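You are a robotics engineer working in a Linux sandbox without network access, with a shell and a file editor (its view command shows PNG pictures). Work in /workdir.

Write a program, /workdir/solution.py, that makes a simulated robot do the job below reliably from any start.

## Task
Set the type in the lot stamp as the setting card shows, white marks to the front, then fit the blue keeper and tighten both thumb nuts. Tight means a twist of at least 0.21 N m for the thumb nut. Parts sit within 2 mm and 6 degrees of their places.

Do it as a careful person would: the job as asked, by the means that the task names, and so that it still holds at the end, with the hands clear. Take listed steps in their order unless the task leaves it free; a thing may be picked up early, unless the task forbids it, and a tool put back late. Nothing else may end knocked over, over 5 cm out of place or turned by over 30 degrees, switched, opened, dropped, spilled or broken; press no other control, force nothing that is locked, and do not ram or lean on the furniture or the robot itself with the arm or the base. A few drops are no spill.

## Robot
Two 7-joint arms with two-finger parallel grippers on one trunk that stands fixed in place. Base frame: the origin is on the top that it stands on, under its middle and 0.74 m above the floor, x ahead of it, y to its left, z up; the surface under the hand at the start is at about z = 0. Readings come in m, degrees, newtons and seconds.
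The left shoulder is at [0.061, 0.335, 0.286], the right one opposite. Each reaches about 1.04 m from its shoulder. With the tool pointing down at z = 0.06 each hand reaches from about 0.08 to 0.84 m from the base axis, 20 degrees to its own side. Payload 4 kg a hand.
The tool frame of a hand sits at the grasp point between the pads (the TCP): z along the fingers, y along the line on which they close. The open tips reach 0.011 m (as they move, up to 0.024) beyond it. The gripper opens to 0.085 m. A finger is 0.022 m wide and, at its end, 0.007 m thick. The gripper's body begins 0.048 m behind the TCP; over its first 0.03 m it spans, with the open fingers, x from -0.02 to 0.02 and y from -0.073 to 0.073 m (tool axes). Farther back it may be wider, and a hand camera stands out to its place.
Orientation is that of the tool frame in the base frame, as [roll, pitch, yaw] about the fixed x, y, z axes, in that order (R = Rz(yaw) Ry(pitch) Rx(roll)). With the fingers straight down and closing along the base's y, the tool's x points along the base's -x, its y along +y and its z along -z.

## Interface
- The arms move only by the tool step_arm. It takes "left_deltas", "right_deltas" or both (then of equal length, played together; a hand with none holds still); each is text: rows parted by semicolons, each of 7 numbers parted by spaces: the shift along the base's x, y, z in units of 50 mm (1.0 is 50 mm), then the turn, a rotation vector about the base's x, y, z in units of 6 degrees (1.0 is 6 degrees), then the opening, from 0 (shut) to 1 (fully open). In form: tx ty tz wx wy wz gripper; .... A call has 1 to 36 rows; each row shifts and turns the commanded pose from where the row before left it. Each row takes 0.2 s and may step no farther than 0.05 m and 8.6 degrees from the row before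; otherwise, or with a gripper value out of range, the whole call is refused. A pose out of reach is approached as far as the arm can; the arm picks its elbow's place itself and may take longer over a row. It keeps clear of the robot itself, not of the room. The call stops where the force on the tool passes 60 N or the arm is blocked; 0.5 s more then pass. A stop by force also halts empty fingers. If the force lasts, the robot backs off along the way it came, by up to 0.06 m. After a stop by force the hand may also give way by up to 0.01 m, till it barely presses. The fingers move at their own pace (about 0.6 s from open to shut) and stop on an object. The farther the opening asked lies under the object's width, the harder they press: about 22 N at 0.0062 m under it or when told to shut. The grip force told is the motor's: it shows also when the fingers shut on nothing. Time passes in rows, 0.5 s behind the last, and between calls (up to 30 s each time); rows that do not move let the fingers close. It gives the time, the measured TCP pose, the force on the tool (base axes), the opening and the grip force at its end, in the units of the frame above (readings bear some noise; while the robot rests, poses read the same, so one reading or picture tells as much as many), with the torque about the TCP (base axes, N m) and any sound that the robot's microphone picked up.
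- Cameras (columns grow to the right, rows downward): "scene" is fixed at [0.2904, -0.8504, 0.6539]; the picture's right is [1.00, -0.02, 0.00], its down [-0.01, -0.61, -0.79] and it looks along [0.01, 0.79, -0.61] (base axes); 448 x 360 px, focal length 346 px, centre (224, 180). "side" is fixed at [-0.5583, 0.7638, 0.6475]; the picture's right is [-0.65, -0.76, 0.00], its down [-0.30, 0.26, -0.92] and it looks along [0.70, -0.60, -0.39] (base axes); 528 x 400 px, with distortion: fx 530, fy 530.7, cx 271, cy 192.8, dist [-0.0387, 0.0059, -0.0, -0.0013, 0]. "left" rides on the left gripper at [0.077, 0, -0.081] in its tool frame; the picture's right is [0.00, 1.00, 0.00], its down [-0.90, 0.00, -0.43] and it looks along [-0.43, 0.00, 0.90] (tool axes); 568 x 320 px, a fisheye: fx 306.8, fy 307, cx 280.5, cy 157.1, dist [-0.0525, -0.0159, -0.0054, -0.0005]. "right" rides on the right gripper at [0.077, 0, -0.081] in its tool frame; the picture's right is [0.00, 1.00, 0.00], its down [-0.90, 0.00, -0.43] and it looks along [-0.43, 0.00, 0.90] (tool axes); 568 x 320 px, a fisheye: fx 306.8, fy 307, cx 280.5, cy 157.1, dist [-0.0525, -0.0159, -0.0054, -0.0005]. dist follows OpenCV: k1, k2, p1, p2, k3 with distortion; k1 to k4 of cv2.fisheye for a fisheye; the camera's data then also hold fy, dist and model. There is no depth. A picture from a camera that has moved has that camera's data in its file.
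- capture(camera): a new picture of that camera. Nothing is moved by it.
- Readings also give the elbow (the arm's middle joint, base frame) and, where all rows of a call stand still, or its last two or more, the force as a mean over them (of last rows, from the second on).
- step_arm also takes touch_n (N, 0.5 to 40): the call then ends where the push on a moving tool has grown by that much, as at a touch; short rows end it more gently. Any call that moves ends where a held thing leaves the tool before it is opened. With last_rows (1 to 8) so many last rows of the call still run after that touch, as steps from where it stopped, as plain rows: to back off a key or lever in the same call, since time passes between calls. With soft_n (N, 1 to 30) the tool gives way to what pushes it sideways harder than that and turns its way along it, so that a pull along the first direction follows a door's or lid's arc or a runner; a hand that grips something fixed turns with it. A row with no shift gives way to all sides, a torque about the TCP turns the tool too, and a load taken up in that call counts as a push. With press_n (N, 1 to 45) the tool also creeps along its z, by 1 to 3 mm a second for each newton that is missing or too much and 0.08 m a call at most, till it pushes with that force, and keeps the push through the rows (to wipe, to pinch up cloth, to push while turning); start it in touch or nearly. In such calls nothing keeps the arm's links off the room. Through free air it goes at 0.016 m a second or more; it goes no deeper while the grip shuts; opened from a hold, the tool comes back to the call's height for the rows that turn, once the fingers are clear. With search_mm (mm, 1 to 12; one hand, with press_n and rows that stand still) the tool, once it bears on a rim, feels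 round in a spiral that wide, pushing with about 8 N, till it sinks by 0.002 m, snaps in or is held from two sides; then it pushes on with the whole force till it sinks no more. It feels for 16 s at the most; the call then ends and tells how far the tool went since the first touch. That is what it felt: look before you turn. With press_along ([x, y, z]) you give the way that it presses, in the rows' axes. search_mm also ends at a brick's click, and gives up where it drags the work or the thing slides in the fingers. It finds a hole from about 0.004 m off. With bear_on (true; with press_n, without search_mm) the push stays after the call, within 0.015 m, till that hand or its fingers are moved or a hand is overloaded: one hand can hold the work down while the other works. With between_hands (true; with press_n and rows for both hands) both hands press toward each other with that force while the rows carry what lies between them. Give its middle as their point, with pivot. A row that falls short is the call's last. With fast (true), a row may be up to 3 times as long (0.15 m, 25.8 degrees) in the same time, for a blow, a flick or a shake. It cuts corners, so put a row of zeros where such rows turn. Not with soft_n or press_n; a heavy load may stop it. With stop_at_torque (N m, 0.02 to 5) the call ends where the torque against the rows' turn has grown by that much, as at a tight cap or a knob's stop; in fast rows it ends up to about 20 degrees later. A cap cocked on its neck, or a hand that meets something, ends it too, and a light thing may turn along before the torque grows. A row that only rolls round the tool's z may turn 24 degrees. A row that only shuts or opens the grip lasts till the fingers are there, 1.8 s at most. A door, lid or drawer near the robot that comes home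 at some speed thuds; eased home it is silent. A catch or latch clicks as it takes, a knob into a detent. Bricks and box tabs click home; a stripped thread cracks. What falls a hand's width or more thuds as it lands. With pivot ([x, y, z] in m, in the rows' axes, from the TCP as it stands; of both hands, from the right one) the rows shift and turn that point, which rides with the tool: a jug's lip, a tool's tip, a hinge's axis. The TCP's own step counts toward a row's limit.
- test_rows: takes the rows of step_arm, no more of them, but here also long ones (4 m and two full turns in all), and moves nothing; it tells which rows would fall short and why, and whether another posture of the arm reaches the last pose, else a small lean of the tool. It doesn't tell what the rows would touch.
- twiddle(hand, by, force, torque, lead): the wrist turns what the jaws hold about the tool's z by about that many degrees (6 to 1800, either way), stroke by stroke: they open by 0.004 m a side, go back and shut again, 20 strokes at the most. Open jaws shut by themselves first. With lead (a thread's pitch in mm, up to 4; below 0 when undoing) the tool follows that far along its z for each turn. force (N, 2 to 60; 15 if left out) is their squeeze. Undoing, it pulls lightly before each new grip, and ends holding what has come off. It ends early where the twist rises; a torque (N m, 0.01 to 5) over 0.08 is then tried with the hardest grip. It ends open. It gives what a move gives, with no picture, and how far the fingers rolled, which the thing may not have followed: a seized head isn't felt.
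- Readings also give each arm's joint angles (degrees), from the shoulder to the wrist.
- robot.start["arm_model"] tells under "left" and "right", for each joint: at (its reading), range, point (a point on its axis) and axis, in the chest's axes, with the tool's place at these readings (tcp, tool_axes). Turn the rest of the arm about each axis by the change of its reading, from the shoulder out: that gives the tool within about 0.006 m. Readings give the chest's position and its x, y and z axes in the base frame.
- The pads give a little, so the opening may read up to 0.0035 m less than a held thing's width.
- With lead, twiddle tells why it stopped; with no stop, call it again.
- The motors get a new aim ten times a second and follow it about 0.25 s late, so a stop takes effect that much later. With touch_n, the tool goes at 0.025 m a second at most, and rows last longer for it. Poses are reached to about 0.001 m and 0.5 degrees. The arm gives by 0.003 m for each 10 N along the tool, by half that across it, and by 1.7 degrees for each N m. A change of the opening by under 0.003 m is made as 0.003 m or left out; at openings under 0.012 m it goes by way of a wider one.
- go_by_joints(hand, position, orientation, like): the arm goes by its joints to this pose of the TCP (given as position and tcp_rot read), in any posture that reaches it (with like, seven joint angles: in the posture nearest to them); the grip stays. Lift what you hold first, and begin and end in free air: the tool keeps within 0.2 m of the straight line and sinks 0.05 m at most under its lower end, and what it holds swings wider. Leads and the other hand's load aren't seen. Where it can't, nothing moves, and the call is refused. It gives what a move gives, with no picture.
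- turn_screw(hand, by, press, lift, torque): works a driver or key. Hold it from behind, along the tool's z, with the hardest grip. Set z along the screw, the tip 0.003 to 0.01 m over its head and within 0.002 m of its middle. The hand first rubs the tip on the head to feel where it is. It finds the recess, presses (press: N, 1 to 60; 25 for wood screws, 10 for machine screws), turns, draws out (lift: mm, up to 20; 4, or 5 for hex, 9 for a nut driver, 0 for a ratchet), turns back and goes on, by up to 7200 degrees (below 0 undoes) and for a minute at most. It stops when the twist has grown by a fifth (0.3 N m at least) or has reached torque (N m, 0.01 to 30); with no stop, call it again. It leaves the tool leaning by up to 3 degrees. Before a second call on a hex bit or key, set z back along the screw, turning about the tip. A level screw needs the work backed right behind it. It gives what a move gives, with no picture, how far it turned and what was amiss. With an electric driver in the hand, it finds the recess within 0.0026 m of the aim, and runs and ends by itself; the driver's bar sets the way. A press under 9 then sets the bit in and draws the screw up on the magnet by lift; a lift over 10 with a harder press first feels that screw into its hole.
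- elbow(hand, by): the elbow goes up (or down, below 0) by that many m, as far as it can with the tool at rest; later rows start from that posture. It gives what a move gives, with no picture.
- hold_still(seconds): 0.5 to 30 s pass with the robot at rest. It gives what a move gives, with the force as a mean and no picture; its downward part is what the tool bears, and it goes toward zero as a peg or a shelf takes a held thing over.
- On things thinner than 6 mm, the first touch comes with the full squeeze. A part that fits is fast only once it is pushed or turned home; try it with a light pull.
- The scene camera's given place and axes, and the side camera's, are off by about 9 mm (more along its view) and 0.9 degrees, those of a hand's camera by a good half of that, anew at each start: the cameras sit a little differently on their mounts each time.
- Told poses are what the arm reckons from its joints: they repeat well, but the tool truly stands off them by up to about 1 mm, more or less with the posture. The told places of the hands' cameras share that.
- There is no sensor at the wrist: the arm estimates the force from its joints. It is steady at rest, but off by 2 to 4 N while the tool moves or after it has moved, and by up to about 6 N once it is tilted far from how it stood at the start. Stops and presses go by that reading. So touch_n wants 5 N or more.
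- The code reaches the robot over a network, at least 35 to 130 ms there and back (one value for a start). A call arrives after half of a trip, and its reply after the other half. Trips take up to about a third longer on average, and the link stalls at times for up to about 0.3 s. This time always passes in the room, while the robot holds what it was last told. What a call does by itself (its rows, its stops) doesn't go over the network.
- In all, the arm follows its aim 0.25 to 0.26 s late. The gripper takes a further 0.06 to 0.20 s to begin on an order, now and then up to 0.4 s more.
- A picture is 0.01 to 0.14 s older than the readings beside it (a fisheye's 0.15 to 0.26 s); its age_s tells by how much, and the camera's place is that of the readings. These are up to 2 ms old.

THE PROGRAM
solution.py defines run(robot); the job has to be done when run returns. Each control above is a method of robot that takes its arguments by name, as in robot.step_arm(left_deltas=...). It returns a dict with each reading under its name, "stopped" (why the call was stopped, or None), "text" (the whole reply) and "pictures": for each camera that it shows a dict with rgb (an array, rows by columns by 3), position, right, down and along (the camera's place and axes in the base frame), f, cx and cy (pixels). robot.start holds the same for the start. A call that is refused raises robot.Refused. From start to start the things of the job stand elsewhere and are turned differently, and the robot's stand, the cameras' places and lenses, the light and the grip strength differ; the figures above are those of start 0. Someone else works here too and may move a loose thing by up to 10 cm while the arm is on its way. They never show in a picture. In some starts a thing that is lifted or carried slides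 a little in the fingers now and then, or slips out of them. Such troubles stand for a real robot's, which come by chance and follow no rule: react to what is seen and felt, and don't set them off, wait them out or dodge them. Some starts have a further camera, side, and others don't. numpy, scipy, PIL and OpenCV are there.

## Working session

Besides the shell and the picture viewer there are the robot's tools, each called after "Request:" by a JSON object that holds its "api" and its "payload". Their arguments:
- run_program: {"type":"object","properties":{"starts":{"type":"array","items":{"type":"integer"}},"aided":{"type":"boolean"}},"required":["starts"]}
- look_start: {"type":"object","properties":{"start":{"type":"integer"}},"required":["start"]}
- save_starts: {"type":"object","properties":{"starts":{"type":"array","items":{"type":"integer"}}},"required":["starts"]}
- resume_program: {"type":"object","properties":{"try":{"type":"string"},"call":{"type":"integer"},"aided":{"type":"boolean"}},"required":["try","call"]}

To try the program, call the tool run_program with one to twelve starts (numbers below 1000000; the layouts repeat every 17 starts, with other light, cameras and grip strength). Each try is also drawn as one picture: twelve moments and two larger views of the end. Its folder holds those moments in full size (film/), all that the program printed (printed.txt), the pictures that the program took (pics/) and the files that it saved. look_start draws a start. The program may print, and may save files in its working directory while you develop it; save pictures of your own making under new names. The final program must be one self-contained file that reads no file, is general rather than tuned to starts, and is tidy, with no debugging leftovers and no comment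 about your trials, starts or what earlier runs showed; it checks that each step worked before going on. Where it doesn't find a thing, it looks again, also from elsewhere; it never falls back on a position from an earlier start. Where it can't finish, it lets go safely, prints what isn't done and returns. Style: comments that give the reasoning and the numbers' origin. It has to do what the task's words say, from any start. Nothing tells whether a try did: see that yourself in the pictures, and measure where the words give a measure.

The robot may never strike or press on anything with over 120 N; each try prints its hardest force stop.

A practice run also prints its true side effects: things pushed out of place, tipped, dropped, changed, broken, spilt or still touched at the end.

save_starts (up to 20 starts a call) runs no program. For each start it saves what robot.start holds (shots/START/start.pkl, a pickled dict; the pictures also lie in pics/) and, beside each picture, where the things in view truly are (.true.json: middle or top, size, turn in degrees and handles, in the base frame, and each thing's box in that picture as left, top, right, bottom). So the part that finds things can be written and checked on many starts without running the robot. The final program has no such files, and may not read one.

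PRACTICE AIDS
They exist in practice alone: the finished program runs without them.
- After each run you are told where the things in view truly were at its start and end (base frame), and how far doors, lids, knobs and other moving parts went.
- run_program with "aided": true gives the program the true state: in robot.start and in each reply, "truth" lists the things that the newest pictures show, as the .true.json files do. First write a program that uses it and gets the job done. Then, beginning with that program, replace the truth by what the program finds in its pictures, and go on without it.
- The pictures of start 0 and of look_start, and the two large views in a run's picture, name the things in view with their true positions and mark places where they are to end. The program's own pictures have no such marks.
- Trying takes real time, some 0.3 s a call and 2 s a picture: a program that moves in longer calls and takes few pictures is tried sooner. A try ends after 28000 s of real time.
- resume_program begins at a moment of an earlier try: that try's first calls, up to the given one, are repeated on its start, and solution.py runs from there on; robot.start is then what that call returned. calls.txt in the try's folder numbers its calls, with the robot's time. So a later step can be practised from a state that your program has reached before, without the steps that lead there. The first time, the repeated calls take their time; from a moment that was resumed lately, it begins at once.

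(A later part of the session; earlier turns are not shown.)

```bash
cd /workdir && cat src/30_arm.py src/40_room.py
```

```text
# --------------------------------------------------------------------------
# One arm: kinematics, routes and moves
# --------------------------------------------------------------------------

JOINT_MARGIN = 4.0      # degrees that a planned way keeps from every joint's end
LOW, HIGH = 0.125, 0.36  # TCP heights: a held part clears the studs; the hand clears the card
CROSSING_GAP = 0.015    # what the hand and its load keep from everything while crossing


def pointing_down(position, like):
    """The tool at position, fingers straight down and closing the same way as in like."""
    yaw = np.degrees(np.arctan2(like[1, 1], like[0, 1])) + 90
    return flat(*position[:2], yaw, position[2]) @ DOWN


class Arm:
    def __init__(self, room, name):
        self.room, self.name = room, name
        start = room.robot.start
        model = start["arm_model"][name]
        chest = pose(start["chest position"], np.array(start["chest axes"]).T)
        self.zero = np.radians(model["at"])
        self.limits = np.radians(model["range"])
        # Near a straight wrist, joints 5 and 7 flip round and end at their stops.
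        self.limits[5, 0] = np.radians(8)
        self.pivots = carry(chest, model["point"])
        self.axes = np.array(model["axis"]) @ chest[:3, :3].T
        self.axes /= norm(self.axes, axis=1, keepdims=True)
        self.rest_tool = chest @ pose(model["tcp"], np.array(model["tool_axes"]).T)
        self.foot = self.pivots[0] * (1, 1, 0)

        self.mount = inverse(self.tool) @ camera_pose(start["pictures"][name])
        self.mount_error = np.eye(4)
        self.mount_doubt = 0.008    # how far the fingers may be from their place in a picture
        self.aim = self.tool        # the commanded pose
        self.fixes = 1              # how many readings that is a mean of
        self.grip = FULL_OPENING    # the opening last asked for
        self.load = None            # the part that it holds,
        self.hold = None            # that part's frame in the tool's,
        self.load_width = None      # the opening when it was gripped,
        self.load_origin = None     # and its frame then
        self.way_back = []          # from where it has stepped aside to
        self.dead_ends = []         # poses that it has tried for in vain
        self.calibrated = False     # whether its camera's true place has been found

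    def reading(self, what):
        return self.room.readings[f"{self.name}_{what}"]

    @property
    def tool(self):
        angles = Rotation.from_euler("xyz", self.reading("tcp_rot"), degrees=True)
        return pose(self.reading("position"), angles.as_matrix())

    @property
    def joints(self):
        return np.radians(self.reading("joint angles"))

    @property
    def opening(self):
        return self.reading("grip_width")

    # ---- kinematics

    def forward(self, joints):
        """The tool's pose, the Jacobian and the joints' places."""
        frame, pivots, axes = np.eye(4), [], []
        for pivot, axis, angle in zip(self.pivots, self.axes, joints - self.zero):
            pivots.append(frame[:3, :3] @ pivot + frame[:3, 3])
            axes.append(frame[:3, :3] @ axis)
            rotation = rotation_of(axis * angle)
            frame = frame @ pose(pivot - rotation @ pivot, rotation)
        tool, pivots, axes = frame @ self.rest_tool, np.array(pivots), np.array(axes)
        return tool, np.vstack([np.cross(axes, tool[:3, 3] - pivots).T, axes.T]), pivots

    def follow(self, joints, path):
        """Joint angles along a path. The arm's controller takes the least joint motion for
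        each step, and so does this; None if it loses the path."""
        trace, start = [], self.forward(joints)[0]
        for end in path:
            for goal in between(start, end, 0.05, 15):
                for _ in range(6):
                    tool, jacobian, _ = self.forward(joints)
                    error = np.concatenate(difference(tool, goal))
                    if norm(error) < 0.001:
                        break
                    joints = joints + jacobian.T @ np.linalg.solve(
                        jacobian @ jacobian.T + 1e-4 * np.eye(6), error)
                else:
                    return None
                trace.append(joints)
            start = end
        return np.array(trace)

    def margin(self, trace):
        """The least room, in degrees, that any joint has along a trace."""
        if trace is None:
            return -np.inf
        links = np.array([self.forward(joints)[2][2:6] for joints in trace[::-3]])
        # 0.06 m: the links' radius and a little.
        if min((wall.distance(links).min() for wall in self.room.walls), default=1) < 0.06:
            return -np.inf
        # The wrist may bend either way. The elbow's stretched end leaves the arm stiff and
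        # slow, so it counts half.
        trace = np.where(np.arange(7) == 5, np.abs(trace), trace)
        low, high = trace - self.limits[:, 0], self.limits[:, 1] - trace
        low[:, 3] /= 2
        return np.degrees(min(low.min(), high.min()))

    def posture(self, path):
        """Joint angles for a path's first pose from which the arm can follow the rest,
        elbow up if that will do; None if there are none."""
        wrist = carry(path[0], (0, 0, -0.31))
        shoulder = self.pivots[1]
        # The wrist's centre is 0.31 m behind the TCP; the links are 0.42 and 0.31 m long.
        for goal in path:
            if not 0.24 < norm(carry(goal, (0, 0, -0.31)) - shoulder) < 0.735:
                return None
        bearing = np.arctan2(*(wrist - shoulder)[1::-1])
        best, best_margin = None, JOINT_MARGIN
        for swivel in (0, -35, 35, -70, 70):
            seed = np.radians([0, 30, swivel, 90, 0, 60, 0.0])
            place = self.forward(seed)[2][5] - shoulder
            seed[0] = (bearing - np.arctan2(place[1], place[0])) * self.axes[0, 2]
            # Roll the hand first, so that the other joints need not help with that.
            tool = self.forward(seed)[0]
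            seed[6] = difference(tool, path[0])[1] @ self.forward(seed)[1][3:, 6]
            trace = self.follow(seed, path[:1])
            if trace is None:
                continue
            joints = (trace[-1] + np.pi) % (2 * np.pi) - np.pi
            margin = self.margin(self.follow(joints, path))
            if margin > best_margin:
                best, best_margin = joints, margin
            if best_margin > 10:
                break
        return best

    # ---- routes

    def clearance(self, poses, opening=None, ignore=(), loaded=True):
        """The least distance between the hand, at these poses, and the room's things."""
        points = hand_points(round(self.opening if opening is None else opening, 3))
        if self.load is not None and loaded:
            points = np.vstack([points, carry(self.hold, self.load.shape.points[::3])])
        return self.room.clearance(np.array([carry(p, points) for p in poses]), ignore)

    def crossings(self, start, end):
        """Ways from one raised pose to another: turning either way round, on an arc about the
        arm's foot (which keeps the reach even) or straight, tilted or held upright."""
        closing = [np.degrees(np.arctan2(p[1, 1], p[0, 1])) for p in (start, end)]
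        short = (closing[1] - closing[0] + 180) % 360 - 180
        upright = [pointing_down(p[:3, 3], p) for p in (start, end)]
        for (first, last), arc, yaw in itertools.product(
                ((start, end), upright), (True, False), (short, short - np.copysign(360, short))):
            move, spin = difference(first, pose(last[:3, 3], turn(Z, -yaw)[:3, :3] @ last[:3, :3]))
            a, b = (complex(*(p[:2, 3] - self.foot[:2])) for p in (first, last))
            count = int(max(norm(move) / 0.04, abs(yaw) / 20, np.degrees(norm(spin)) / 15)) + 1
            way = [first]
            for share in np.arange(1, count + 1) / count:
                step = advance(first, move * share, spin * share)
                step[:3, :3] = turn(Z, yaw * share)[:3, :3] @ step[:3, :3]
                if arc:
                    spot = (abs(a) + (abs(b) - abs(a)) * share) * np.exp(
                        1j * (np.angle(a) + np.angle(b / a) * share))
                    step[:2, 3] = self.foot[:2] + (spot.real, spot.imag)
                way.append(step)
            yield [start, *way, end]

    def route(self, target, paths=((),), margin=JOINT_MARGIN):
        """A way up, across and down to target, after which one of the paths can follow."""
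        here, tested = self.tool, 0
        for height in (LOW, 0.16, 0.22, HIGH):
            up, over = (at_height(p, max(height, p[2, 3])) for p in (here, target))
            # Next to the trunk the way's ends are themselves closer than the usual gap.
            gap = np.clip(self.clearance([up, over]) - 0.002, 0.003, CROSSING_GAP)
            for way in self.crossings(up, over):
                if self.clearance(way) < gap:
                    continue
                trace = self.follow(self.joints, way + [target])
                # The first steps only leave the place where the arm already is.
                if trace is None or self.margin(trace[min(3, len(trace) - 1):]) < margin:
                    continue
                if all(self.margin(self.follow(trace[-1], [target, *path])) < margin
                       for path in paths):
                    continue
                if self.passes(way + [target, *paths[0][:1]]):
                    return way + [target]
                tested += 1
                if tested == 5:
                    return None
        return None

    def passes(self, path):
        """Whether the robot itself finds the whole path in reach and clear of its own parts."""
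        ends = path[:1] + path[1:-6][::len(path) // 26 + 1] + path[1:][-6:]
        return "fall short" not in self.room.ask("test_rows", **self.text(self.steps(ends)))["text"]

    def travel(self, target, onward=(), further=()):
        """Go to target over the things on the bench, by way of a new posture if need be.
        That must do for the onward pose, and should do for one of the further paths too."""
        self.claim(target[:3, 3])
        for paths in filter(None, ([[*onward, *path] for path in further], [onward])):
            way = self.route(target, paths)
            for remedy in (self.come_back, self.lift_elbow,
                           functools.partial(self.new_posture, target, paths)):
                if way is None and remedy():
                    way = self.route(target, paths)
            if way:
                self.way_back = []
                self.go(way, stride=0.025 if self.load else 0.045)
                return
        self.dead_ends.append([target, *onward][-1])
        raise Trouble(f"the {self.name} arm finds no way to {target[:3, 3].round(3)}")

    def claim(self, *spots):
        """Have the other arm leave room for this one to go to these spots."""
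        self.room.worker = self
        for other in self.room.arms:
            if other is not self:
                other.make_way(self, [self.tool[:3, 3], *spots])

    def lift_elbow(self):
        """The elbow drifts sideways from move to move; tells whether it had to be set up."""
        raised, swivel = np.degrees(self.joints[1:3])
        # With the upper arm near upright there is no telling which way is up for the elbow.
        if raised < 20 or not 25 < abs(swivel) < 120:
            return False
        self.call("elbow", by=0.3)
        return True

    def come_back(self):
        """Retrace the way by which the arm stepped aside; tells whether there was one."""
        way, self.way_back = self.way_back, []
        if way:
            self.claim(*(step[:3, 3] for step in way[::3]))
            self.go(way, stride=0.045, strict=False)
        return bool(way)

    def new_posture(self, target, paths):
        """Take up a posture that suits target and one of the paths from there; tells whether it
        did. It is only done high over the middle of the bench, where the swing meets nothing."""
        way = carry(self.room.chase.frame, (0, -0.12, 0)) - self.foot
        hub = self.foot + 0.42 * way / norm(way) + HIGH * Z
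        postures = (self.posture([target, *path]) for path in paths)
        joints = next((joints for joints in postures if joints is not None), None)
        way = next(self.crossings(at_height(target, LOW), pointing_down(hub, target)))
        trace = None if joints is None else self.follow(joints, way)
        if trace is None:
            return False
        # The last joint only rolls the hand. Asked for a roll near its stop, the robot would
        # choose a posture of its own.
        joints = np.r_[trace[-1, :6], np.clip(trace[-1, 6], -2.5, 2.5)]
        if self.margin(joints[None]) < JOINT_MARGIN:
            return False
        self.claim(hub, target[:3, 3])
        ways = (self.route(pointing_down(hub, turn(Z, change) @ self.tool), margin=margin)
                for margin in (JOINT_MARGIN, -15) for change in (0, 45, -45, 90, -90, 180))
        way = next(filter(None, ways), None)
        if way is None:
            return False
        self.go(way, stride=0.03, strict=False)
        return norm(self.tool[:3, 3] - hub) < 0.08 and self.swing(joints)

    def swing(self, joints, halvings=2):
        """Go by the joints; tells whether it did. What is refused whole may do in halves."""
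        tool = self.forward(joints)[0]
        angles = Rotation.from_matrix(tool[:3, :3]).as_euler("xyz", degrees=True)
        try:
            reply = self.call("go_by_joints", position=tool[:3, 3].tolist(),
                              orientation=angles.tolist(), like=np.degrees(joints).tolist())
        except Trouble:
            return halvings > 0 and all(self.swing(end, halvings - 1)
                                        for end in ((self.joints + joints) / 2, joints))
        return not reply["stopped"]

    def make_way(self, worker, spots):
        """Get out of the way if the other arm needs room to reach these spots."""
        spots = [*spots, *carry(self.room.chase.frame, [(x, 0, 0) for x in STUDS])]
        lane = np.vstack([np.linspace(worker.foot, spot, 12) for spot in spots])[:, :2]

        def gap(hand, elbow=None):
            # Each hand reaches out up to 0.11 m with its camera, so 0.34 m leaves plenty. An
            # elbow is slimmer; when it is up, it stands a third of the way out to the hand.
            elbow = (2 * self.foot + hand) / 3 if elbow is None else elbow
            return min(norm(lane - hand[:2], axis=1).min(),
                       norm(lane - elbow[:2], axis=1).min() + 0.08, 0.34)

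        if gap(self.tool[:3, 3]) < 0.28 or self.tool[2, 3] <= LOW:
            self.step_aside(gap)
        hand = self.tool[:3, 3]
        if gap(hand, self.reading("elbow")) < min(gap(hand) - 0.02, 0.25):
            self.call("elbow", by=0.3)

    def step_aside(self, gap):
        """Swing round, high up, to the place with the widest gap."""
        here = self.tool
        bearing = np.degrees(np.arctan2(*(here[:3, 3] - self.foot)[1::-1]))
        # At 0.4 m the upper arm stays off the upright, where joints 1 and 3 trade places.
        places = [(carry(flat(*self.foot[:2], angle), (radius, 0, HIGH)), angle - bearing, radius)
                  for angle in range(-120, 121, 15) for radius in (0.4, 0.28)]
        places.sort(key=lambda place: (-gap(place[0]), -place[2], abs(place[1])))
        for place, swing, _ in places:
            if gap(place) < gap(here[:3, 3]) + 0.03 and here[2, 3] > HIGH - 0.05:
                return
            for change in (swing, swing + 90, swing - 90):
                target = pointing_down(place, turn(Z, change) @ here)
                way = self.clearance([target]) > 0.03 and self.route(target)
                if way:
                    self.way_back = way[-2::-1] + self.way_back
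                    self.go(way, stride=0.045)
                    return

    # ---- moves

    def steps(self, poses):
        return [np.concatenate(difference(a, b)) for a, b in zip([self.aim, *poses], poses)]

    def text(self, steps):
        """Steps (shift, rotation vector) as the argument that step_arm takes."""
        rows = [[*step[:3] / 0.05, *np.degrees(step[3:]) / 6, self.grip / FULL_OPENING]
                for step in steps]
        return {f"{self.name}_deltas": ";".join(" ".join(f"{v:.5f}" for v in r) for r in rows)}

    def call(self, control, **arguments):
        """One of the robot's own routines; where it leaves the commanded pose is not told."""
        reply = self.room.ask(control, hand=self.name, **arguments)
        self.aim, self.fixes = self.tool, 1
        return reply

    def play(self, steps, **options):
        """Send steps; gives the reason if the robot stopped them.

        Rows count from the commanded pose, round which the joints stick and slip by 0.3 mm.
        So that pose is kept by dead reckoning and as a running mean over the readings."""
        for first in range(0, len(steps), 36):
            batch = steps[first:first + 36]
            stopped = self.room.ask("step_arm", **self.text(batch), **options)["stopped"]
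            for step in batch:
                self.aim = advance(self.aim, step[:3], step[3:])
            move, spin = difference(self.aim, self.tool)
            if stopped or norm(move) > 0.0015 or norm(spin) > 0.02:
                self.fixes = 0
            if np.any(batch) or not self.fixes:
                self.fixes = min(self.fixes + 1, 5)
                self.aim = advance(self.aim, move / self.fixes, spin / self.fixes)
            if stopped and self.load and "left the tool" in stopped:
                raise Trouble(f"the {self.load.name} has slipped out of the fingers")
            if stopped:
                return stopped
        return None

    def line(self, path, stride, swing=8):
        """Steps along straight lines through the poses of path."""
        return self.steps([step for start, end in zip([self.aim, *path], path)
                           for step in between(start, end, stride, swing)])

    def go(self, path, stride=0.02, strict=True):
        """Through the poses of path, in free air."""
        # A reading taken under load is off by the arm's give, and so is the move after it.
        for way in (path, path[-1:]):
            stopped = self.play(self.line(way, stride))
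            move, spin = difference(self.tool, path[-1])
            if stopped or norm(move) < 0.002 and norm(spin) < 0.03:
                break
        if stopped or strict and (norm(move) > 0.004 or norm(spin) > 0.04):
            raise Trouble(f"the {self.name} arm did not arrive: {stopped or 'it fell short'}")

    def feel(self, path, force, stride=0.002):
        """Through the poses of path till the push has grown by force; tells whether it did.
        The stop comes 0.25 s late, which at 2 mm a row adds another 8 N."""
        return self.play(self.line(path, stride, 2), touch_n=force) is not None

        self.grip = opening
        self.play([np.zeros(6)] * 3)

    def look(self):
        """A picture at rest: the fisheye's are up to 0.26 s old."""
        self.room.ask("hold_still", seconds=0.6)
        picture = self.room.ask("capture", camera=self.name)["pictures"][self.name]
        return View(picture, self, self.opening)


# --------------------------------------------------------------------------
# What is known of the bench
# --------------------------------------------------------------------------

class Room:
    def __init__(self, robot):
        self.robot, self.readings = robot, dict(robot.start)
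        self.walls = []         # tall things that the arm's links must miss too
        self.things = []        # the parts on the bench
        self.chase = None
        self.fitted = {}        # the parts that are in the stamp, with their frames in its frame
        self.overview = []      # pictures from high up
        self.worker = None      # the arm that moved last
        self.arms = [Arm(self, "left"), Arm(self, "right")]
        # As the hand cameras show it: a plate on a pedestal, a mast that leans back from
        # that, and the columns that the arms stand on.
        self.trunk = Thing(Shape(
            [((-0.12, -0.03, 0.088), (0.075, 0.03, 0.109)),
             ((-0.3, -0.025, 0.1), (0.03, 0.025, 0.8))],
            [(0, 0, 0.049, 0, 0.09)] + [(*arm.foot[:2], 0.052, 0, 0.29) for arm in self.arms]),
            np.eye(4))

    def ask(self, control, **arguments):
        """Call the robot and keep its newest readings."""
        try:
            reply = getattr(self.robot, control)(**arguments)
        except self.robot.Refused as refusal:
            raise Trouble(f"{control} was refused: {refusal}") from None
        self.readings.update(reply)
        return reply

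    @property
    def hands(self):
        """The arms that can be used, the one at work first."""
        arms = [arm for arm in self.arms if arm.calibrated] or self.arms
        return sorted(arms, key=lambda arm: arm is not self.worker)

    def forget(self, part):
        self.things = [thing for thing in self.things if thing is not part]

    def note(self, part, frame):
        """The part is at rest there. A nut is the same either way up."""
        self.forget(part)
        upturned = part.shape is NUT and lean(frame) > 135
        part.frame = frame @ shift(z=NUT_HEIGHT) @ turn(X, 180) if upturned else frame
        self.things.append(part)

    def chase_looks(self, frame):
        """The chase's outline, its finer edges and what hides them, if it is at frame.
        Once the row is full its pockets mislead, and once the keeper is on, that is what shows."""
        inside = [Thing(part.shape, frame @ local) for part, local in self.fitted.items()
                  if part.shape is not KEEPER]
        if len(self.fitted) > len(POCKETS):
            return COVERED_CHASE, COVERED_CHASE, inside
        return CHASE_OUTLINE, CHASE if len(inside) < len(POCKETS) else FULL_CHASE, inside

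    def move_chase(self, frame):
        """The chase stands loose, and what is fitted goes with it."""
        self.chase.frame = frame
        for part, local in self.fitted.items():
            part.frame = frame @ local

    @property
    def obstacles(self):
        return [self.trunk, *self.walls, *self.things]

    def around(self, part):
        """The things that are near enough to hide some of a part."""
        return [thing for thing in self.obstacles
                if thing is not part and thing.distance(part.middle) < 0.15]

    def clearance(self, points, ignore=()):
        """The least distance of the points from the bench and what stands on it."""
        points = points.reshape(-1, 3)
        # The bench is level and flat, so a millimetre and a half over it is as good as five.
        lowest = points[:, 2].min()
        least = lowest + 0.0036 if lowest > 0.0014 else 0.0
        least = min(least, self.trunk.distance(points).min() - 0.012)
        for wall in self.walls:
            least = min(least, wall.distance(points).min() - 0.003)
        low = points[points[:, 2] < STUD_TOP + 0.04]
        for thing in self.things:
            near = low[norm(low[:, :2] - thing.middle[:2], axis=1) < thing.shape.radius + 0.04]
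            if len(near) and thing not in ignore:
                least = min(least, thing.distance(near).min())
        return least
```

```bash
cd /workdir && cat src/50_survey.py src/60_grasp.py
```

```text
# --------------------------------------------------------------------------
# Looking round
# --------------------------------------------------------------------------

FRONT, LEFT, RIGHT, BACK = -90, 180, 0, 90      # sides of the chase, as yaws in its frame
# From 0.44 m a picture takes in about 1 m along the bench and 0.4 m across it. The first
# four of these points (chase's frame) cover the bench; the rest see behind things.
STATIONS = [(0, 0.12), (-0.25, -0.08), (0, -0.2), (0.3, -0.08),
            (0.35, 0.12), (-0.35, 0.12), (0.4, -0.25), (-0.4, -0.25)]
WALL = 0.33     # the bench's back wall is 0.36 m behind the chase's middle


def observe(room, point, distance, sides=(FRONT, RIGHT, LEFT, BACK), tilts=(20, 5), arms=None):
    """A picture of a point from that far off, with the camera on the first of these sides
    of the hand that an arm can manage; None if none can."""
    for arm in arms or room.hands:
        for side, tilt in itertools.product(sides, tilts):
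            attitude = turn(Z, heading(room.chase.frame) + side) @ DOWN @ turn(Y, tilt)
            # Aim 6 degrees off the picture's middle, away from the fingers.
            camera = attitude @ arm.mount @ turn(X, 6)
            tool = shift(*(point - camera[:3, 3] - distance * camera[:3, 2])) @ attitude
            if (tool[2, 3] < LOW - 0.02 or arm.clearance([tool], FULL_OPENING) < CROSSING_GAP
                    or arm.posture([tool]) is None):
                continue
            try:
                arm.grip = arm.grip if arm.load else FULL_OPENING
                arm.travel(tool)
            except Trouble:
                continue
            return arm.look()
    return None


def look_down(room, point, sides=(FRONT, RIGHT, LEFT, BACK)):
    view = observe(room, point * (1, 1, 0), 0.44, sides)
    room.overview += [view] if view else []


def search(room, what, finder, stations=STATIONS[4:] + STATIONS):
    """What finder makes of the overview; while that is nothing, add to the overview."""
    for index, station in enumerate([*stations, None]):
        found = finder(room.overview) if room.overview else None
        if found:
            return found
        if station is not None:
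            sides = (FRONT, RIGHT, LEFT, BACK) if index < 4 else (RIGHT, LEFT, BACK, FRONT)
            look_down(room, carry(room.chase.frame, (*station, 0)), sides)
    raise Trouble(f"cannot find {what}")


def find_chase(room):
    """Till the chase is found nothing is known of the room, so the hands look from over
    their own places: raised, then tilted and turned about the wrist."""
    for arm in room.arms:
        arm.go([at_height(arm.tool, max(HIGH, arm.tool[2, 3]))], stride=0.04, strict=False)
    views = {arm: [] for arm in room.arms}
    for step in (np.eye(4), turn(Y, 25), turn(Y, -25) @ turn(Z, 60), turn(Z, -120)):
        for arm in room.arms:
            arm.go([arm.tool @ shift(z=-0.31) @ step @ shift(z=0.31)], stride=0.04, strict=False)
            views[arm].append(arm.look())
            # The whole chase gives a contrast over 0.8, parts of the card up to 0.6.
            for contrast, frame in find_bars(views[arm], GREY, (0.280, 0.056), CHASE_TOP)[:1]:
                if contrast > 0.75:
                    # Its front is the side that faces the robot.
                    frame = frame @ turn(Z, 180 * (frame[:3, 1] @ frame[:3, 3] < 0))
                    room.chase = Thing(CHASE, frame, "chase")
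                    room.things.append(room.chase)
                    return
    raise Trouble("cannot find the chase")


def card_guesses(room, views):
    """Where the views show the strip of paper along the card's lower edge, mat in front of it."""
    yaws = [heading(room.chase.frame) + change for change in range(-30, 31, 2)]
    bars = find_bars(views, GREY, (0.420, 0.024), 0.006, yaws, open_back=True)
    return [fit(CARD, frame @ shift(y=-0.012) @ CARD_STANCE, views,
                loose(0.01, 0.01, 0.01, 1, 1, 1), (6, 4, 2))[0]
            for contrast, frame in bars[:1] if contrast > 0.78]


def chase_guesses(room, views):
    """Where the chase was thought to be and, if the views show its top, where that is."""
    if len(room.fitted) > len(POCKETS):
        bars = find_bars(views, BLUE, (0.276, KEEPER_WIDTH), KEEPER_TOP)
    else:
        bars = find_bars(views, GREY, (0.280, 0.056), CHASE_TOP)
    frames = [frame for contrast, frame in bars[:1] if contrast > 0.6 - 0.3 * bool(room.fitted)]
    return [room.chase.frame] + [aligned(frame, room.chase.frame) for frame in frames]


def aligned(frame, other):
    """The frame of a thing that looks the same from both ends, turned the way of another."""
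    return frame @ turn(Z, 180 * (frame[:3, 0] @ other[:3, 0] < 0))


def calibrate_camera(room, arm):
    """From views of the empty chase. An arm whose camera cannot be made to fit is not used."""
    views = [view for view in room.overview if view.arm is arm]
    for near in (0.22, 0.25):
        # Only views from far apart tell a turn of the camera from a turn of the chase.
        for side, x, distance in ((LEFT, 0, near + 0.04), (FRONT, -0.1, near), (FRONT, 0.1, near),
                                  (RIGHT, 0, near)):
            point = carry(room.chase.frame, (x, 0, CHASE_TOP))
            looks = (observe(room, point, distance + more, (side,), (0, 15), [arm])
                     for more in (0, 0.08))
            views += itertools.islice(filter(None, looks), 1)
        if len(views) < 3:
            continue
        frame, support = calibrate(arm, chase_guesses(room, views)[-1], views)
        if support > 0.75:
            room.move_chase(frame)
            arm.calibrated, arm.mount_doubt = True, 0.0012
            return
        arm.mount_error = np.eye(4)


def read_card(room, card):
    """The sign for each pocket, from the card's row "from the front"; None for a spacer."""
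    for distance, tilts in ((0.30, (-15, 0)), (0.36, (0, 15)), (0.42, (-10, 15)), (0.33, (0, 15))):
        middle = carry(card.frame, (0, FRONT_ROW + 0.04, 0))
        view = observe(room, middle, distance, (FRONT,), tilts)
        if view is None:
            continue
        # The signs' strokes can pass for the cells' edges, so the fit starts all along a cell.
        fits = [fit(CARD, guess @ shift(x), [view], loose(0.01, 0.01, 0.01, 2, 2, 2),
                    (8, 5, 3, 1.5)) for guess in [card.frame, *card_guesses(room, [view])]
                for x in (0, -0.007, 0.007, -0.014, 0.014)]
        frame, support = max(fits, key=lambda result: result[1])
        if support > 0.8:
            card.frame = frame
            ends = [(x, FRONT_ROW + y, 0) for x in CELLS for y in (-0.018, 0.018)]
            if view.sees(carry(frame, ends)).all():
                return [card_glyph(view, frame @ shift(x, FRONT_ROW)) for x in CELLS]
    raise Trouble("cannot read the setting card")


def find_holders(room):
    """Add the wooden holders that the overview shows and that are not yet known."""
    holders = []
    for contrast, frame in find_bars(room.overview, WOOD, (0.206, 0.040), HOLDER_TOP):
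        known = any(thing.shape is HOLDER and apart(thing.frame, frame) < 0.05
                    for thing in room.things)
        # A holder with its type gives over 0.65, a wooden bench's edge about 0.4.
        if contrast > 0.55 and not known:
            frame, _ = fit(HOLDER, aligned(frame, room.chase.frame), room.overview,
                           loose(0.005, 0.005, yaw=2), (4, 2, 1.5))
            holders.append(Thing(HOLDER, frame, "holder"))
    room.things += holders
    return holders


def confirm(room, part, view, reaches=(6, 4, 2.5, 1.5), spread=loose(0.003, 0.003, yaw=4)):
    """Fit a resting part anew, in a view from close by; tells whether it is still there."""
    others = room.around(part)
    frame, support = fit(part.shape, part.frame, [view], spread, reaches, others,
                         pose(part.middle))
    # Half the edges of type are black on black; the keeper's nearly all show.
    if support < (0.65 if part.shape is KEEPER else 0.4):
        return False
    if likeness(part, frame, [view], others) < 0.5:
        return False
    part.frame = frame
    return True


def find_front(room, piece, views):
    """Turn the frame of a standing piece of type the way that its white mark shows. While the
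    views show neither its front nor its back, more are added."""
    front = heading(inverse(room.chase.frame) @ piece.frame) + FRONT
    for side in (front, front + 180, None):
        evidence = marking(piece.frame, views, room.around(piece))
        piece.tumbled = abs(evidence) < 0.05
        if not piece.tumbled:
            piece.frame = piece.frame @ turn(Z, 180 * (evidence < 0))
            return
        if side is not None:
            view = observe(room, piece.middle, 0.2, (side, side + 40, side - 40), (-25, -12, 0))
            views += [view] if view and confirm(room, piece, view) else []


def type_in(room, holder):
    """The pieces that stand in a holder, each with the pictures that show it."""
    point = carry(holder.frame, (0, 0, 0.035))
    # A slanting view from the front shows the marks, a steep one the faces.
    looks = [observe(room, point, 0.19, (FRONT,), (-25, -12)),
             observe(room, point, 0.21, (FRONT, RIGHT, LEFT), (12, 0))]
    views = list(filter(None, looks)) or list(room.overview)
    pieces = []
    for x in HOLDER_SEATS:
        frame = holder.frame @ shift(x, 0, HOLDER_FLOOR)
        core = carry(frame, [(a, b, 0.032) for a in (-0.003, 0.003) for b in (-0.003, 0.003)])
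        if np.mean([view.paint(core, view.shows(GREY)) for view in views]) > 0:
            frame, _ = fit(TYPE, frame, views, loose(0.002, 0.002, yaw=2), others=[holder])
            pieces.append(Thing(TYPE, frame, "piece of type"))
    room.things += pieces
    for piece in pieces:
        find_front(room, piece, views)
    return [(piece, views) for piece in pieces]


def find_type(room, glyphs):
    """The piece of type for each of the signs: the best pairing over all the pieces."""
    pieces = []

    def finder(_):
        for holder in find_holders(room):
            pieces.extend(type_in(room, holder))
        if len(pieces) < len(glyphs):
            return None
        scores = np.array([[max(resemblance(glyph, piece.frame @ turn(Z, way), views)
                                for way in (0, 180)[:1 + piece.tumbled])
                            for piece, views in pieces] for glyph in glyphs])
        signs, chosen = linear_sum_assignment(scores, maximize=True)
        if scores[signs, chosen].min() < 0.5:
            return None
        for sign, index in zip(signs, chosen):
            pieces[index][0].glyph = glyphs[sign]
        return [pieces[index][0] for index in chosen]

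    return search(room, "all the type that the card asks for", finder)


def find_keeper(room):
    def finder(views):
        # Its slot shows the mat, so the whole keeper gives a contrast of only 0.67.
        for contrast, frame in find_bars(views, BLUE, (0.276, KEEPER_WIDTH), KEEPER_THICK)[:1]:
            frame, support = fit(KEEPER, frame, views, loose(0.005, 0.005, yaw=3), (4, 2, 1.5))
            if contrast > 0.5 and support > 0.5:
                return [frame]
        return None

    return search(room, "the keeper", finder)[0]


def sightings(room, views, shape):
    """Places where the views show what may be a part of this shape that is not yet known,
    as (how clearly, pose), the clearest first."""
    if shape is KEEPER:
        return [(contrast, shift(z=0.03) @ frame)
                for contrast, frame in find_bars(views, BLUE, (0.276, KEEPER_WIDTH), 0.02)]
    points = lattice((0, 0), 0.7, 0.005, (0.012, 0.04))
    points = carry(room.chase.frame, points[(points[:, 1] < WALL) & (points[:, 1] > -0.45)])
    images = [short_things(view, appearance(view, shape, room.things)) for view in views]
    strength, found = blobs(views, images, points, [room.trunk, *room.walls]), []
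    # Type gives 0.12 to 0.3 and shadows up to 0.13; brass over 0.3 and wood up to 0.2.
    while strength.max() > 0.07:
        peak = points[strength.argmax()]
        found.append((strength.max(), pose(peak)))
        strength[norm(points[:, :2] - peak[:2], axis=1) < 0.03] = 0
    return found


def study(room, shapes, place):
    """The part at a place, from close pictures of two or more sides; None if there is none."""
    point, size = place[:3, 3], shapes[0].radius
    known = [thing for thing in room.obstacles if thing.distance(point) < 0.13 + size]
    views, part, cover, support = [], None, 0, 0
    for arm, distance, side in itertools.product(room.hands, (0.2, 0.3),
                                                 (RIGHT, FRONT, LEFT, BACK)):
        view = observe(room, point, distance + size, (side,), (0, 15, -15, 35), [arm])
        if view is None or not view.sees(point[None], [room.trunk, *room.walls]).all():
            continue
        views.append(view)
        if len(views) > 1:
            part, cover, support = recognise(shapes, place, views, known)
            if cover < 0.15 or len(views) == 4:
                break
            # Two views do for a part that is plainly flat on the bench.
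            plain = abs(part.shape.span(part.frame)[0]) < 0.0005 and lean(part.frame) % 90 < 0.5
            if support > 0.72 and (plain or len(views) == 3):
                break
    return part if support > 0.55 and cover > 0.2 else None


def find_brass(room, spacers, nuts):
    """Add the brass parts that lie about, till there are so many spacers and nuts."""
    tried = []

    def finder(views):
        while True:
            brass = [thing for thing in room.things if thing.shape in (SPACER, NUT)]
            kinds = [thing.shape for thing in brass]
            if kinds.count(SPACER) >= spacers and kinds.count(NUT) >= nuts:
                return brass
            places = [place for strength, place in sightings(room, views, NUT) if strength > 0.15
                      and all(apart(place, other) > 0.01 for other in tried)]
            if not places:
                return None
            tried.append(places[0])
            part = study(room, (SPACER, NUT), places[0])
            if part:
                part.name = "thumb nut" if part.shape is NUT else "spacer"
                room.things.append(part)

    return search(room, "the spacers and the thumb nuts", finder)


def survey(room):
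    """Find everything. Gives the parts in the order of their fitting: the row, keeper, nuts."""
    find_chase(room)
    chase = room.chase.frame
    wall = Thing(Shape([((-2, WALL, 0), (2, 1, 2))]), chase, "wall")
    # Till the card is found, keep above its 0.27 m wherever it may stand.
    room.walls = [wall, Thing(Shape([((-0.45, 0.08, 0), (0.45, WALL, 0.28))]), chase)]
    main = room.worker = min(room.arms, key=lambda arm: norm(arm.foot - carry(chase, 0.05 * X)))
    for station in STATIONS[:4]:
        look_down(room, carry(chase, (*station, 0)))
    card = Thing(CARD, search(room, "the setting card", functools.partial(card_guesses, room))[0])
    room.walls = [wall, card]

    for arm in sorted(room.arms, key=lambda arm: arm is main):
        calibrate_camera(room, arm)
    if not any(arm.calibrated for arm in room.arms):
        raise Trouble("the cameras' pictures do not fit the chase")
    glyphs = read_card(room, card)
    keeper = Thing(KEEPER, find_keeper(room), "keeper")
    room.things.append(keeper)
    pieces = find_type(room, [glyph for glyph in glyphs if glyph is not None])
    brass = find_brass(room, len(glyphs) - len(pieces), len(STUDS))
    spacers, nuts = ([part for part in brass if part.shape is shape] for shape in (SPACER, NUT))
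    row = [(spacers if glyph is None else pieces).pop(0) for glyph in glyphs]
    return [*row, keeper, *nuts[:len(STUDS)]]


# --------------------------------------------------------------------------
# Ways to hold a part, and the choice between them
# --------------------------------------------------------------------------

PAD_HALF = 0.011        # half a finger's width
SLACK = 0.009           # how much wider than the part the jaws come down
TIP_GAP = 0.0016        # between fingertips and bench: the tool is within 1 mm of its reading
CHANGE_OF_HANDS = 2.0   # what it costs to call in the other arm; 10 degrees of lean cost 1


Grasp = collections.namedtuple("Grasp", "tool width")    # the tool's pose in the part's frame


def grasp_at(x, z, tilt, width):
    """The grasp with the fingertips' middle at (x, 0, z) of the part's frame. A positive tilt,
    about the closing line, raises the camera."""
    return Grasp(shift(x, 0, z) @ DOWN @ turn(Y, tilt) @ shift(z=-tip_reach(width)), width)


def kept_above(grasp, frame, level):
    """The grasp, drawn back till the fingertips' corners are above level with the part there."""
    tool = frame @ grasp.tool
    corners = [(x, y, tip_reach(grasp.width)) for x in (-PAD_HALF, PAD_HALF)
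               for y in (-grasp.width / 2 - 0.012, grasp.width / 2 + 0.012)]
    short = max(level - carry(tool, corners)[:, 2].min(), 0)
    return Grasp(inverse(frame) @ drawn_back(tool, short), grasp.width)


def setting_grasps(shape):
    """Grasps with which a part can be put in its final place."""
    if shape is NUT:
        # By its upper half: with the nut home, the turning fingers pass 3 mm over the type.
        return [grasp_at(0, 0.008, 0, NUT_WIDTH)]
    if shape is KEEPER:
        return [kept_above(grasp_at(0, 0, tilt, KEEPER_WIDTH), np.eye(4), TIP_GAP)
                for tilt in (0, -10, -20)]
    # Across the row, the camera over the pockets still empty. The fingers end 2.4 mm above
    # the chase and 2 mm short of the neighbour's shank, whose face is 10 mm from the middle.
    grasps = []
    for tilt in (0, -8, 8, -16, 16):
        x = PAD_HALF * (np.cos(np.radians(tilt)) + np.tan(np.radians(max(tilt, 0)))) - 0.008
        grasps.append(kept_above(grasp_at(x, 0, tilt, SHANK[1]), np.eye(4), 0.015))
    return grasps


def moving_grasps(shape):
    """Every grasp worth trying on a part that may lie anyhow: across it or from end to end,
    from all round, at the pads' middle or nearer their edges, with the tips more or less deep."""
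    turns = [turn(Z, side) for side in range(0, 360, {NUT: 30, KEEPER: 180}.get(shape, 90))]
    turns += [turn(X, 90), turn(X, -90)] * (shape in (TYPE, SPACER))
    aside = 0.03 if shape is KEEPER else 0.006
    for axes, tilt, x, depth in itertools.product(turns, range(0, 360, 15), (0, -aside, aside),
                                                  (0.006, 0)):
        width = round(np.ptp(shape.corners @ axes[:3, 1]), 3)
        yield Grasp(pose(shape.middle) @ axes @ turn(Y, tilt) @ DOWN
                    @ shift(x, 0, depth - tip_reach(width)), width)


def bite(shape, grasp):
    """The area, in square millimetres, over which each pad bears on the part."""
    pad = lattice((0, 0), PAD_HALF - 0.001, 0.002, [0])[:, [0, 2, 1]]
    pad += (tip_reach(grasp.width) - PAD_HALF) * Z
    return min(4 * (shape.distance(carry(grasp.tool, pad + y * Y)) < 0).sum()
               for y in (grasp.width / 2 - 0.001, 0.001 - grasp.width / 2))


def likenesses(shape):
    """The turns that leave a part looking the same."""
    if shape is TYPE:
        return [np.eye(4)]
    return [turn(Z, angle) for angle in range(0, 360, 30 if shape is NUT else 180)]


def slant(tool):
    return 180 - lean(tool)


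def drawn_back(tool, height):
    """The tool raised by height, within the plane of its pads."""
    up = Z - tool[2, 1] * tool[:3, 1]
    return pose(up * height / up[2]) @ tool


def overhead(tool, least=0.04):
    """The tool drawn back to the height at which it crosses the bench."""
    return drawn_back(tool, max(LOW - tool[2, 3], least))


class Move:
    """One arm takes a part with a grasp and puts it down at goal."""

    def __init__(self, arm, part, grasp, goal, cost=0.0):
        self.arm, self.part, self.grasp, self.goal = arm, part, grasp, goal
        self.pick, self.place = part.frame @ grasp.tool, goal @ grasp.tool
        self.cost = (cost + (slant(self.pick) + slant(self.place)) / 20
                     + CHANGE_OF_HANDS * (arm is not arm.room.worker))

    def crowding(self, tool):
        """The cost of the open hand's way down to a pose: the fingers need a millimetre of
        room and like five; the rest of the hand, whose size is less sure, likes twenty."""
        way = [drawn_back(tool, height) for height in (0, 0.01, 0.025, 0.045, 0.07)]
        gap = self.arm.clearance(way, self.grasp.width + SLACK, [self.part], loaded=False)
        if gap < 0.001:
            return np.inf
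        body = self.arm.room.clearance(carry(tool, HAND_BODY), [self.part])
        return 2 * max(0, 1 - gap / 0.005) + 2 * max(0, 1 - body / 0.02)

    def strain(self, tool):
        """The cost of the arm's coming down on a pose: the more the nearer that is to poses that
        it has failed at, and endless after two failures or out of reach."""
        doubt = sum(np.exp(-(norm(move) / 0.05) ** 2 - (norm(spin) / 0.7) ** 2)
                    for move, spin in (difference(end, tool) for end in self.arm.dead_ends))
        if doubt > 1.5 or self.arm.posture([overhead(tool), tool]) is None:
            return np.inf
        return 4 * doubt


def cheapest(moves, outlook=lambda goal: 0):
    """The cheapest of the moves that has room and is in reach; None if there is none. outlook
    tells the cost of what must follow. These tests are slow, so each is made only when a move's
    turn has come, and is then kept."""
    costs = {}
    queue = sorted((move.cost, index, 0) for index, move in enumerate(moves))
    while queue:
        cost, index, done = heapq.heappop(queue)
        move = moves[index]
        tool = move.place if done % 2 or move.arm.load else move.pick
        # Room is a matter of a millimetre, reach of a centimetre.
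        if done < 2:
            test, frame, key = move.crowding, tool, (move.grasp.width, *tool.round(4).flat)
        elif done < 4:
            test, frame, key = move.strain, tool, (move.arm, *tool.round(2).flat)
        elif done == 4:
            test, frame, key = outlook, move.goal, tuple(move.goal.flat)
        else:
            return move
        if key not in costs:
            costs[key] = test(frame)
        if costs[key] < np.inf:
            heapq.heappush(queue, (cost + costs[key], index, done + 1))
    return None


def direct_move(room, part, goal):
    """The easiest move that takes an upright part straight to its goal; None if there is none."""
    return cheapest([Move(arm, part, Grasp(same @ tool, width), goal @ inverse(same))
                     for arm in room.hands for tool, width in setting_grasps(part.shape)
                     for same in likenesses(part.shape)])


def free_spots(room, part):
    """Upright poses on the bench in front of the chase, with room for the hand all round:
    the best place, and the next best that lie well apart, each with four headings."""
    rated = []
    for x, y in itertools.product(np.arange(-0.2, 0.21, 0.04), np.arange(-0.26, -0.07, 0.02)):
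        spot = levelled(room.chase.frame @ shift(x, y))
        points = carry(spot, part.shape.corners) * (1, 1, 0) + 0.004 * Z
        points = np.linspace(points, points.mean(0), 8)
        gap = min(thing.distance(points).min() for thing in room.obstacles if thing is not part)
        reach = [norm(spot[:3, 3] - arm.foot) for arm in room.arms]
        # With the tool upright an arm works best from 0.3 to 0.6 m off its foot.
        awkward = sum(max(0.3 - r, r - 0.6, 0) for r in reach)
        if gap > 0.015:
            rated.append((20 * max(0.045 - gap, 0) + 3 * awkward + apart(spot, part.frame), spot))
    spots = []
    for _, spot in sorted(rated, key=lambda entry: entry[0]):
        if all(apart(spot, other) > 0.07 for other in spots):
            spots.append(spot)
    sides = (0, 180) if part.shape is KEEPER else (0, 90, 180, 270)
    return [spot @ turn(Z, side) for spot in spots[:3] for side in sides]


def on_bench(shape, attitude):
    """The frame of a shape that is turned like attitude and rests over the origin."""
    frame = pose(rotation=attitude[:3, :3]) @ shift(*-shape.middle)
    return shift(z=-shape.span(frame)[0]) @ frame


def bench_moves(room, part, attitudes, cost=0):
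    """The moves that put a part on a free spot in one of these attitudes."""
    shape, spots, moves = part.shape, free_spots(room, part), []
    floor = shape.span(part.frame)[0] + TIP_GAP
    picks = [kept_above(grasp, part.frame, floor) for grasp in moving_grasps(shape)
             if slant(part.frame @ grasp.tool) < 66]
    for attitude in attitudes:
        stance = on_bench(shape, attitude)
        for grasp in picks:
            if slant(stance @ grasp.tool) < 66:
                grasp = kept_above(grasp, stance, TIP_GAP)
                # The grasp that sets type bears on 130 square millimetres.
                area = bite(shape, grasp)
                moves += [Move(arm, part, grasp, spot @ stance, cost + 100 / area + rank / 20)
                          for rank, spot in enumerate(spots) for arm in room.hands if area >= 60]
    return moves


def detour(room, part, goal):
    """The easiest move that puts a part on a free spot, for a better grasp from there. Camera
    and wrist keep the hand within 35 degrees one way and 65 the other, so it turns a part by a
    quarter at most: one that is head down or hemmed in is first laid on its side."""
    standing = [np.eye(4), turn(X, 180)][:1 + (part.shape is NUT)]
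    lying = [turn(axis, way) for axis in (X, Y) for way in (90, -90) if part.shape is not KEEPER]

    def outlook(frame):
        last, cost = part.frame, 0
        for way in (0, 180)[:1 + (part.tumbled and lean(frame) < 10)]:
            room.note(part, frame @ turn(Z, way))
            if lean(part.frame) < 10:
                cost += 8 / (1 + part.tumbled) * (direct_move(room, part, goal) is None)
            else:
                cost += 20 * (cheapest(bench_moves(room, part, standing)) is None)
        room.note(part, last)
        return cost

    # Laying it down costs about as much as the move that stands it up again.
    return cheapest(bench_moves(room, part, standing)
                    + bench_moves(room, part, lying, 15 if part.set_aside else 5), outlook)
```

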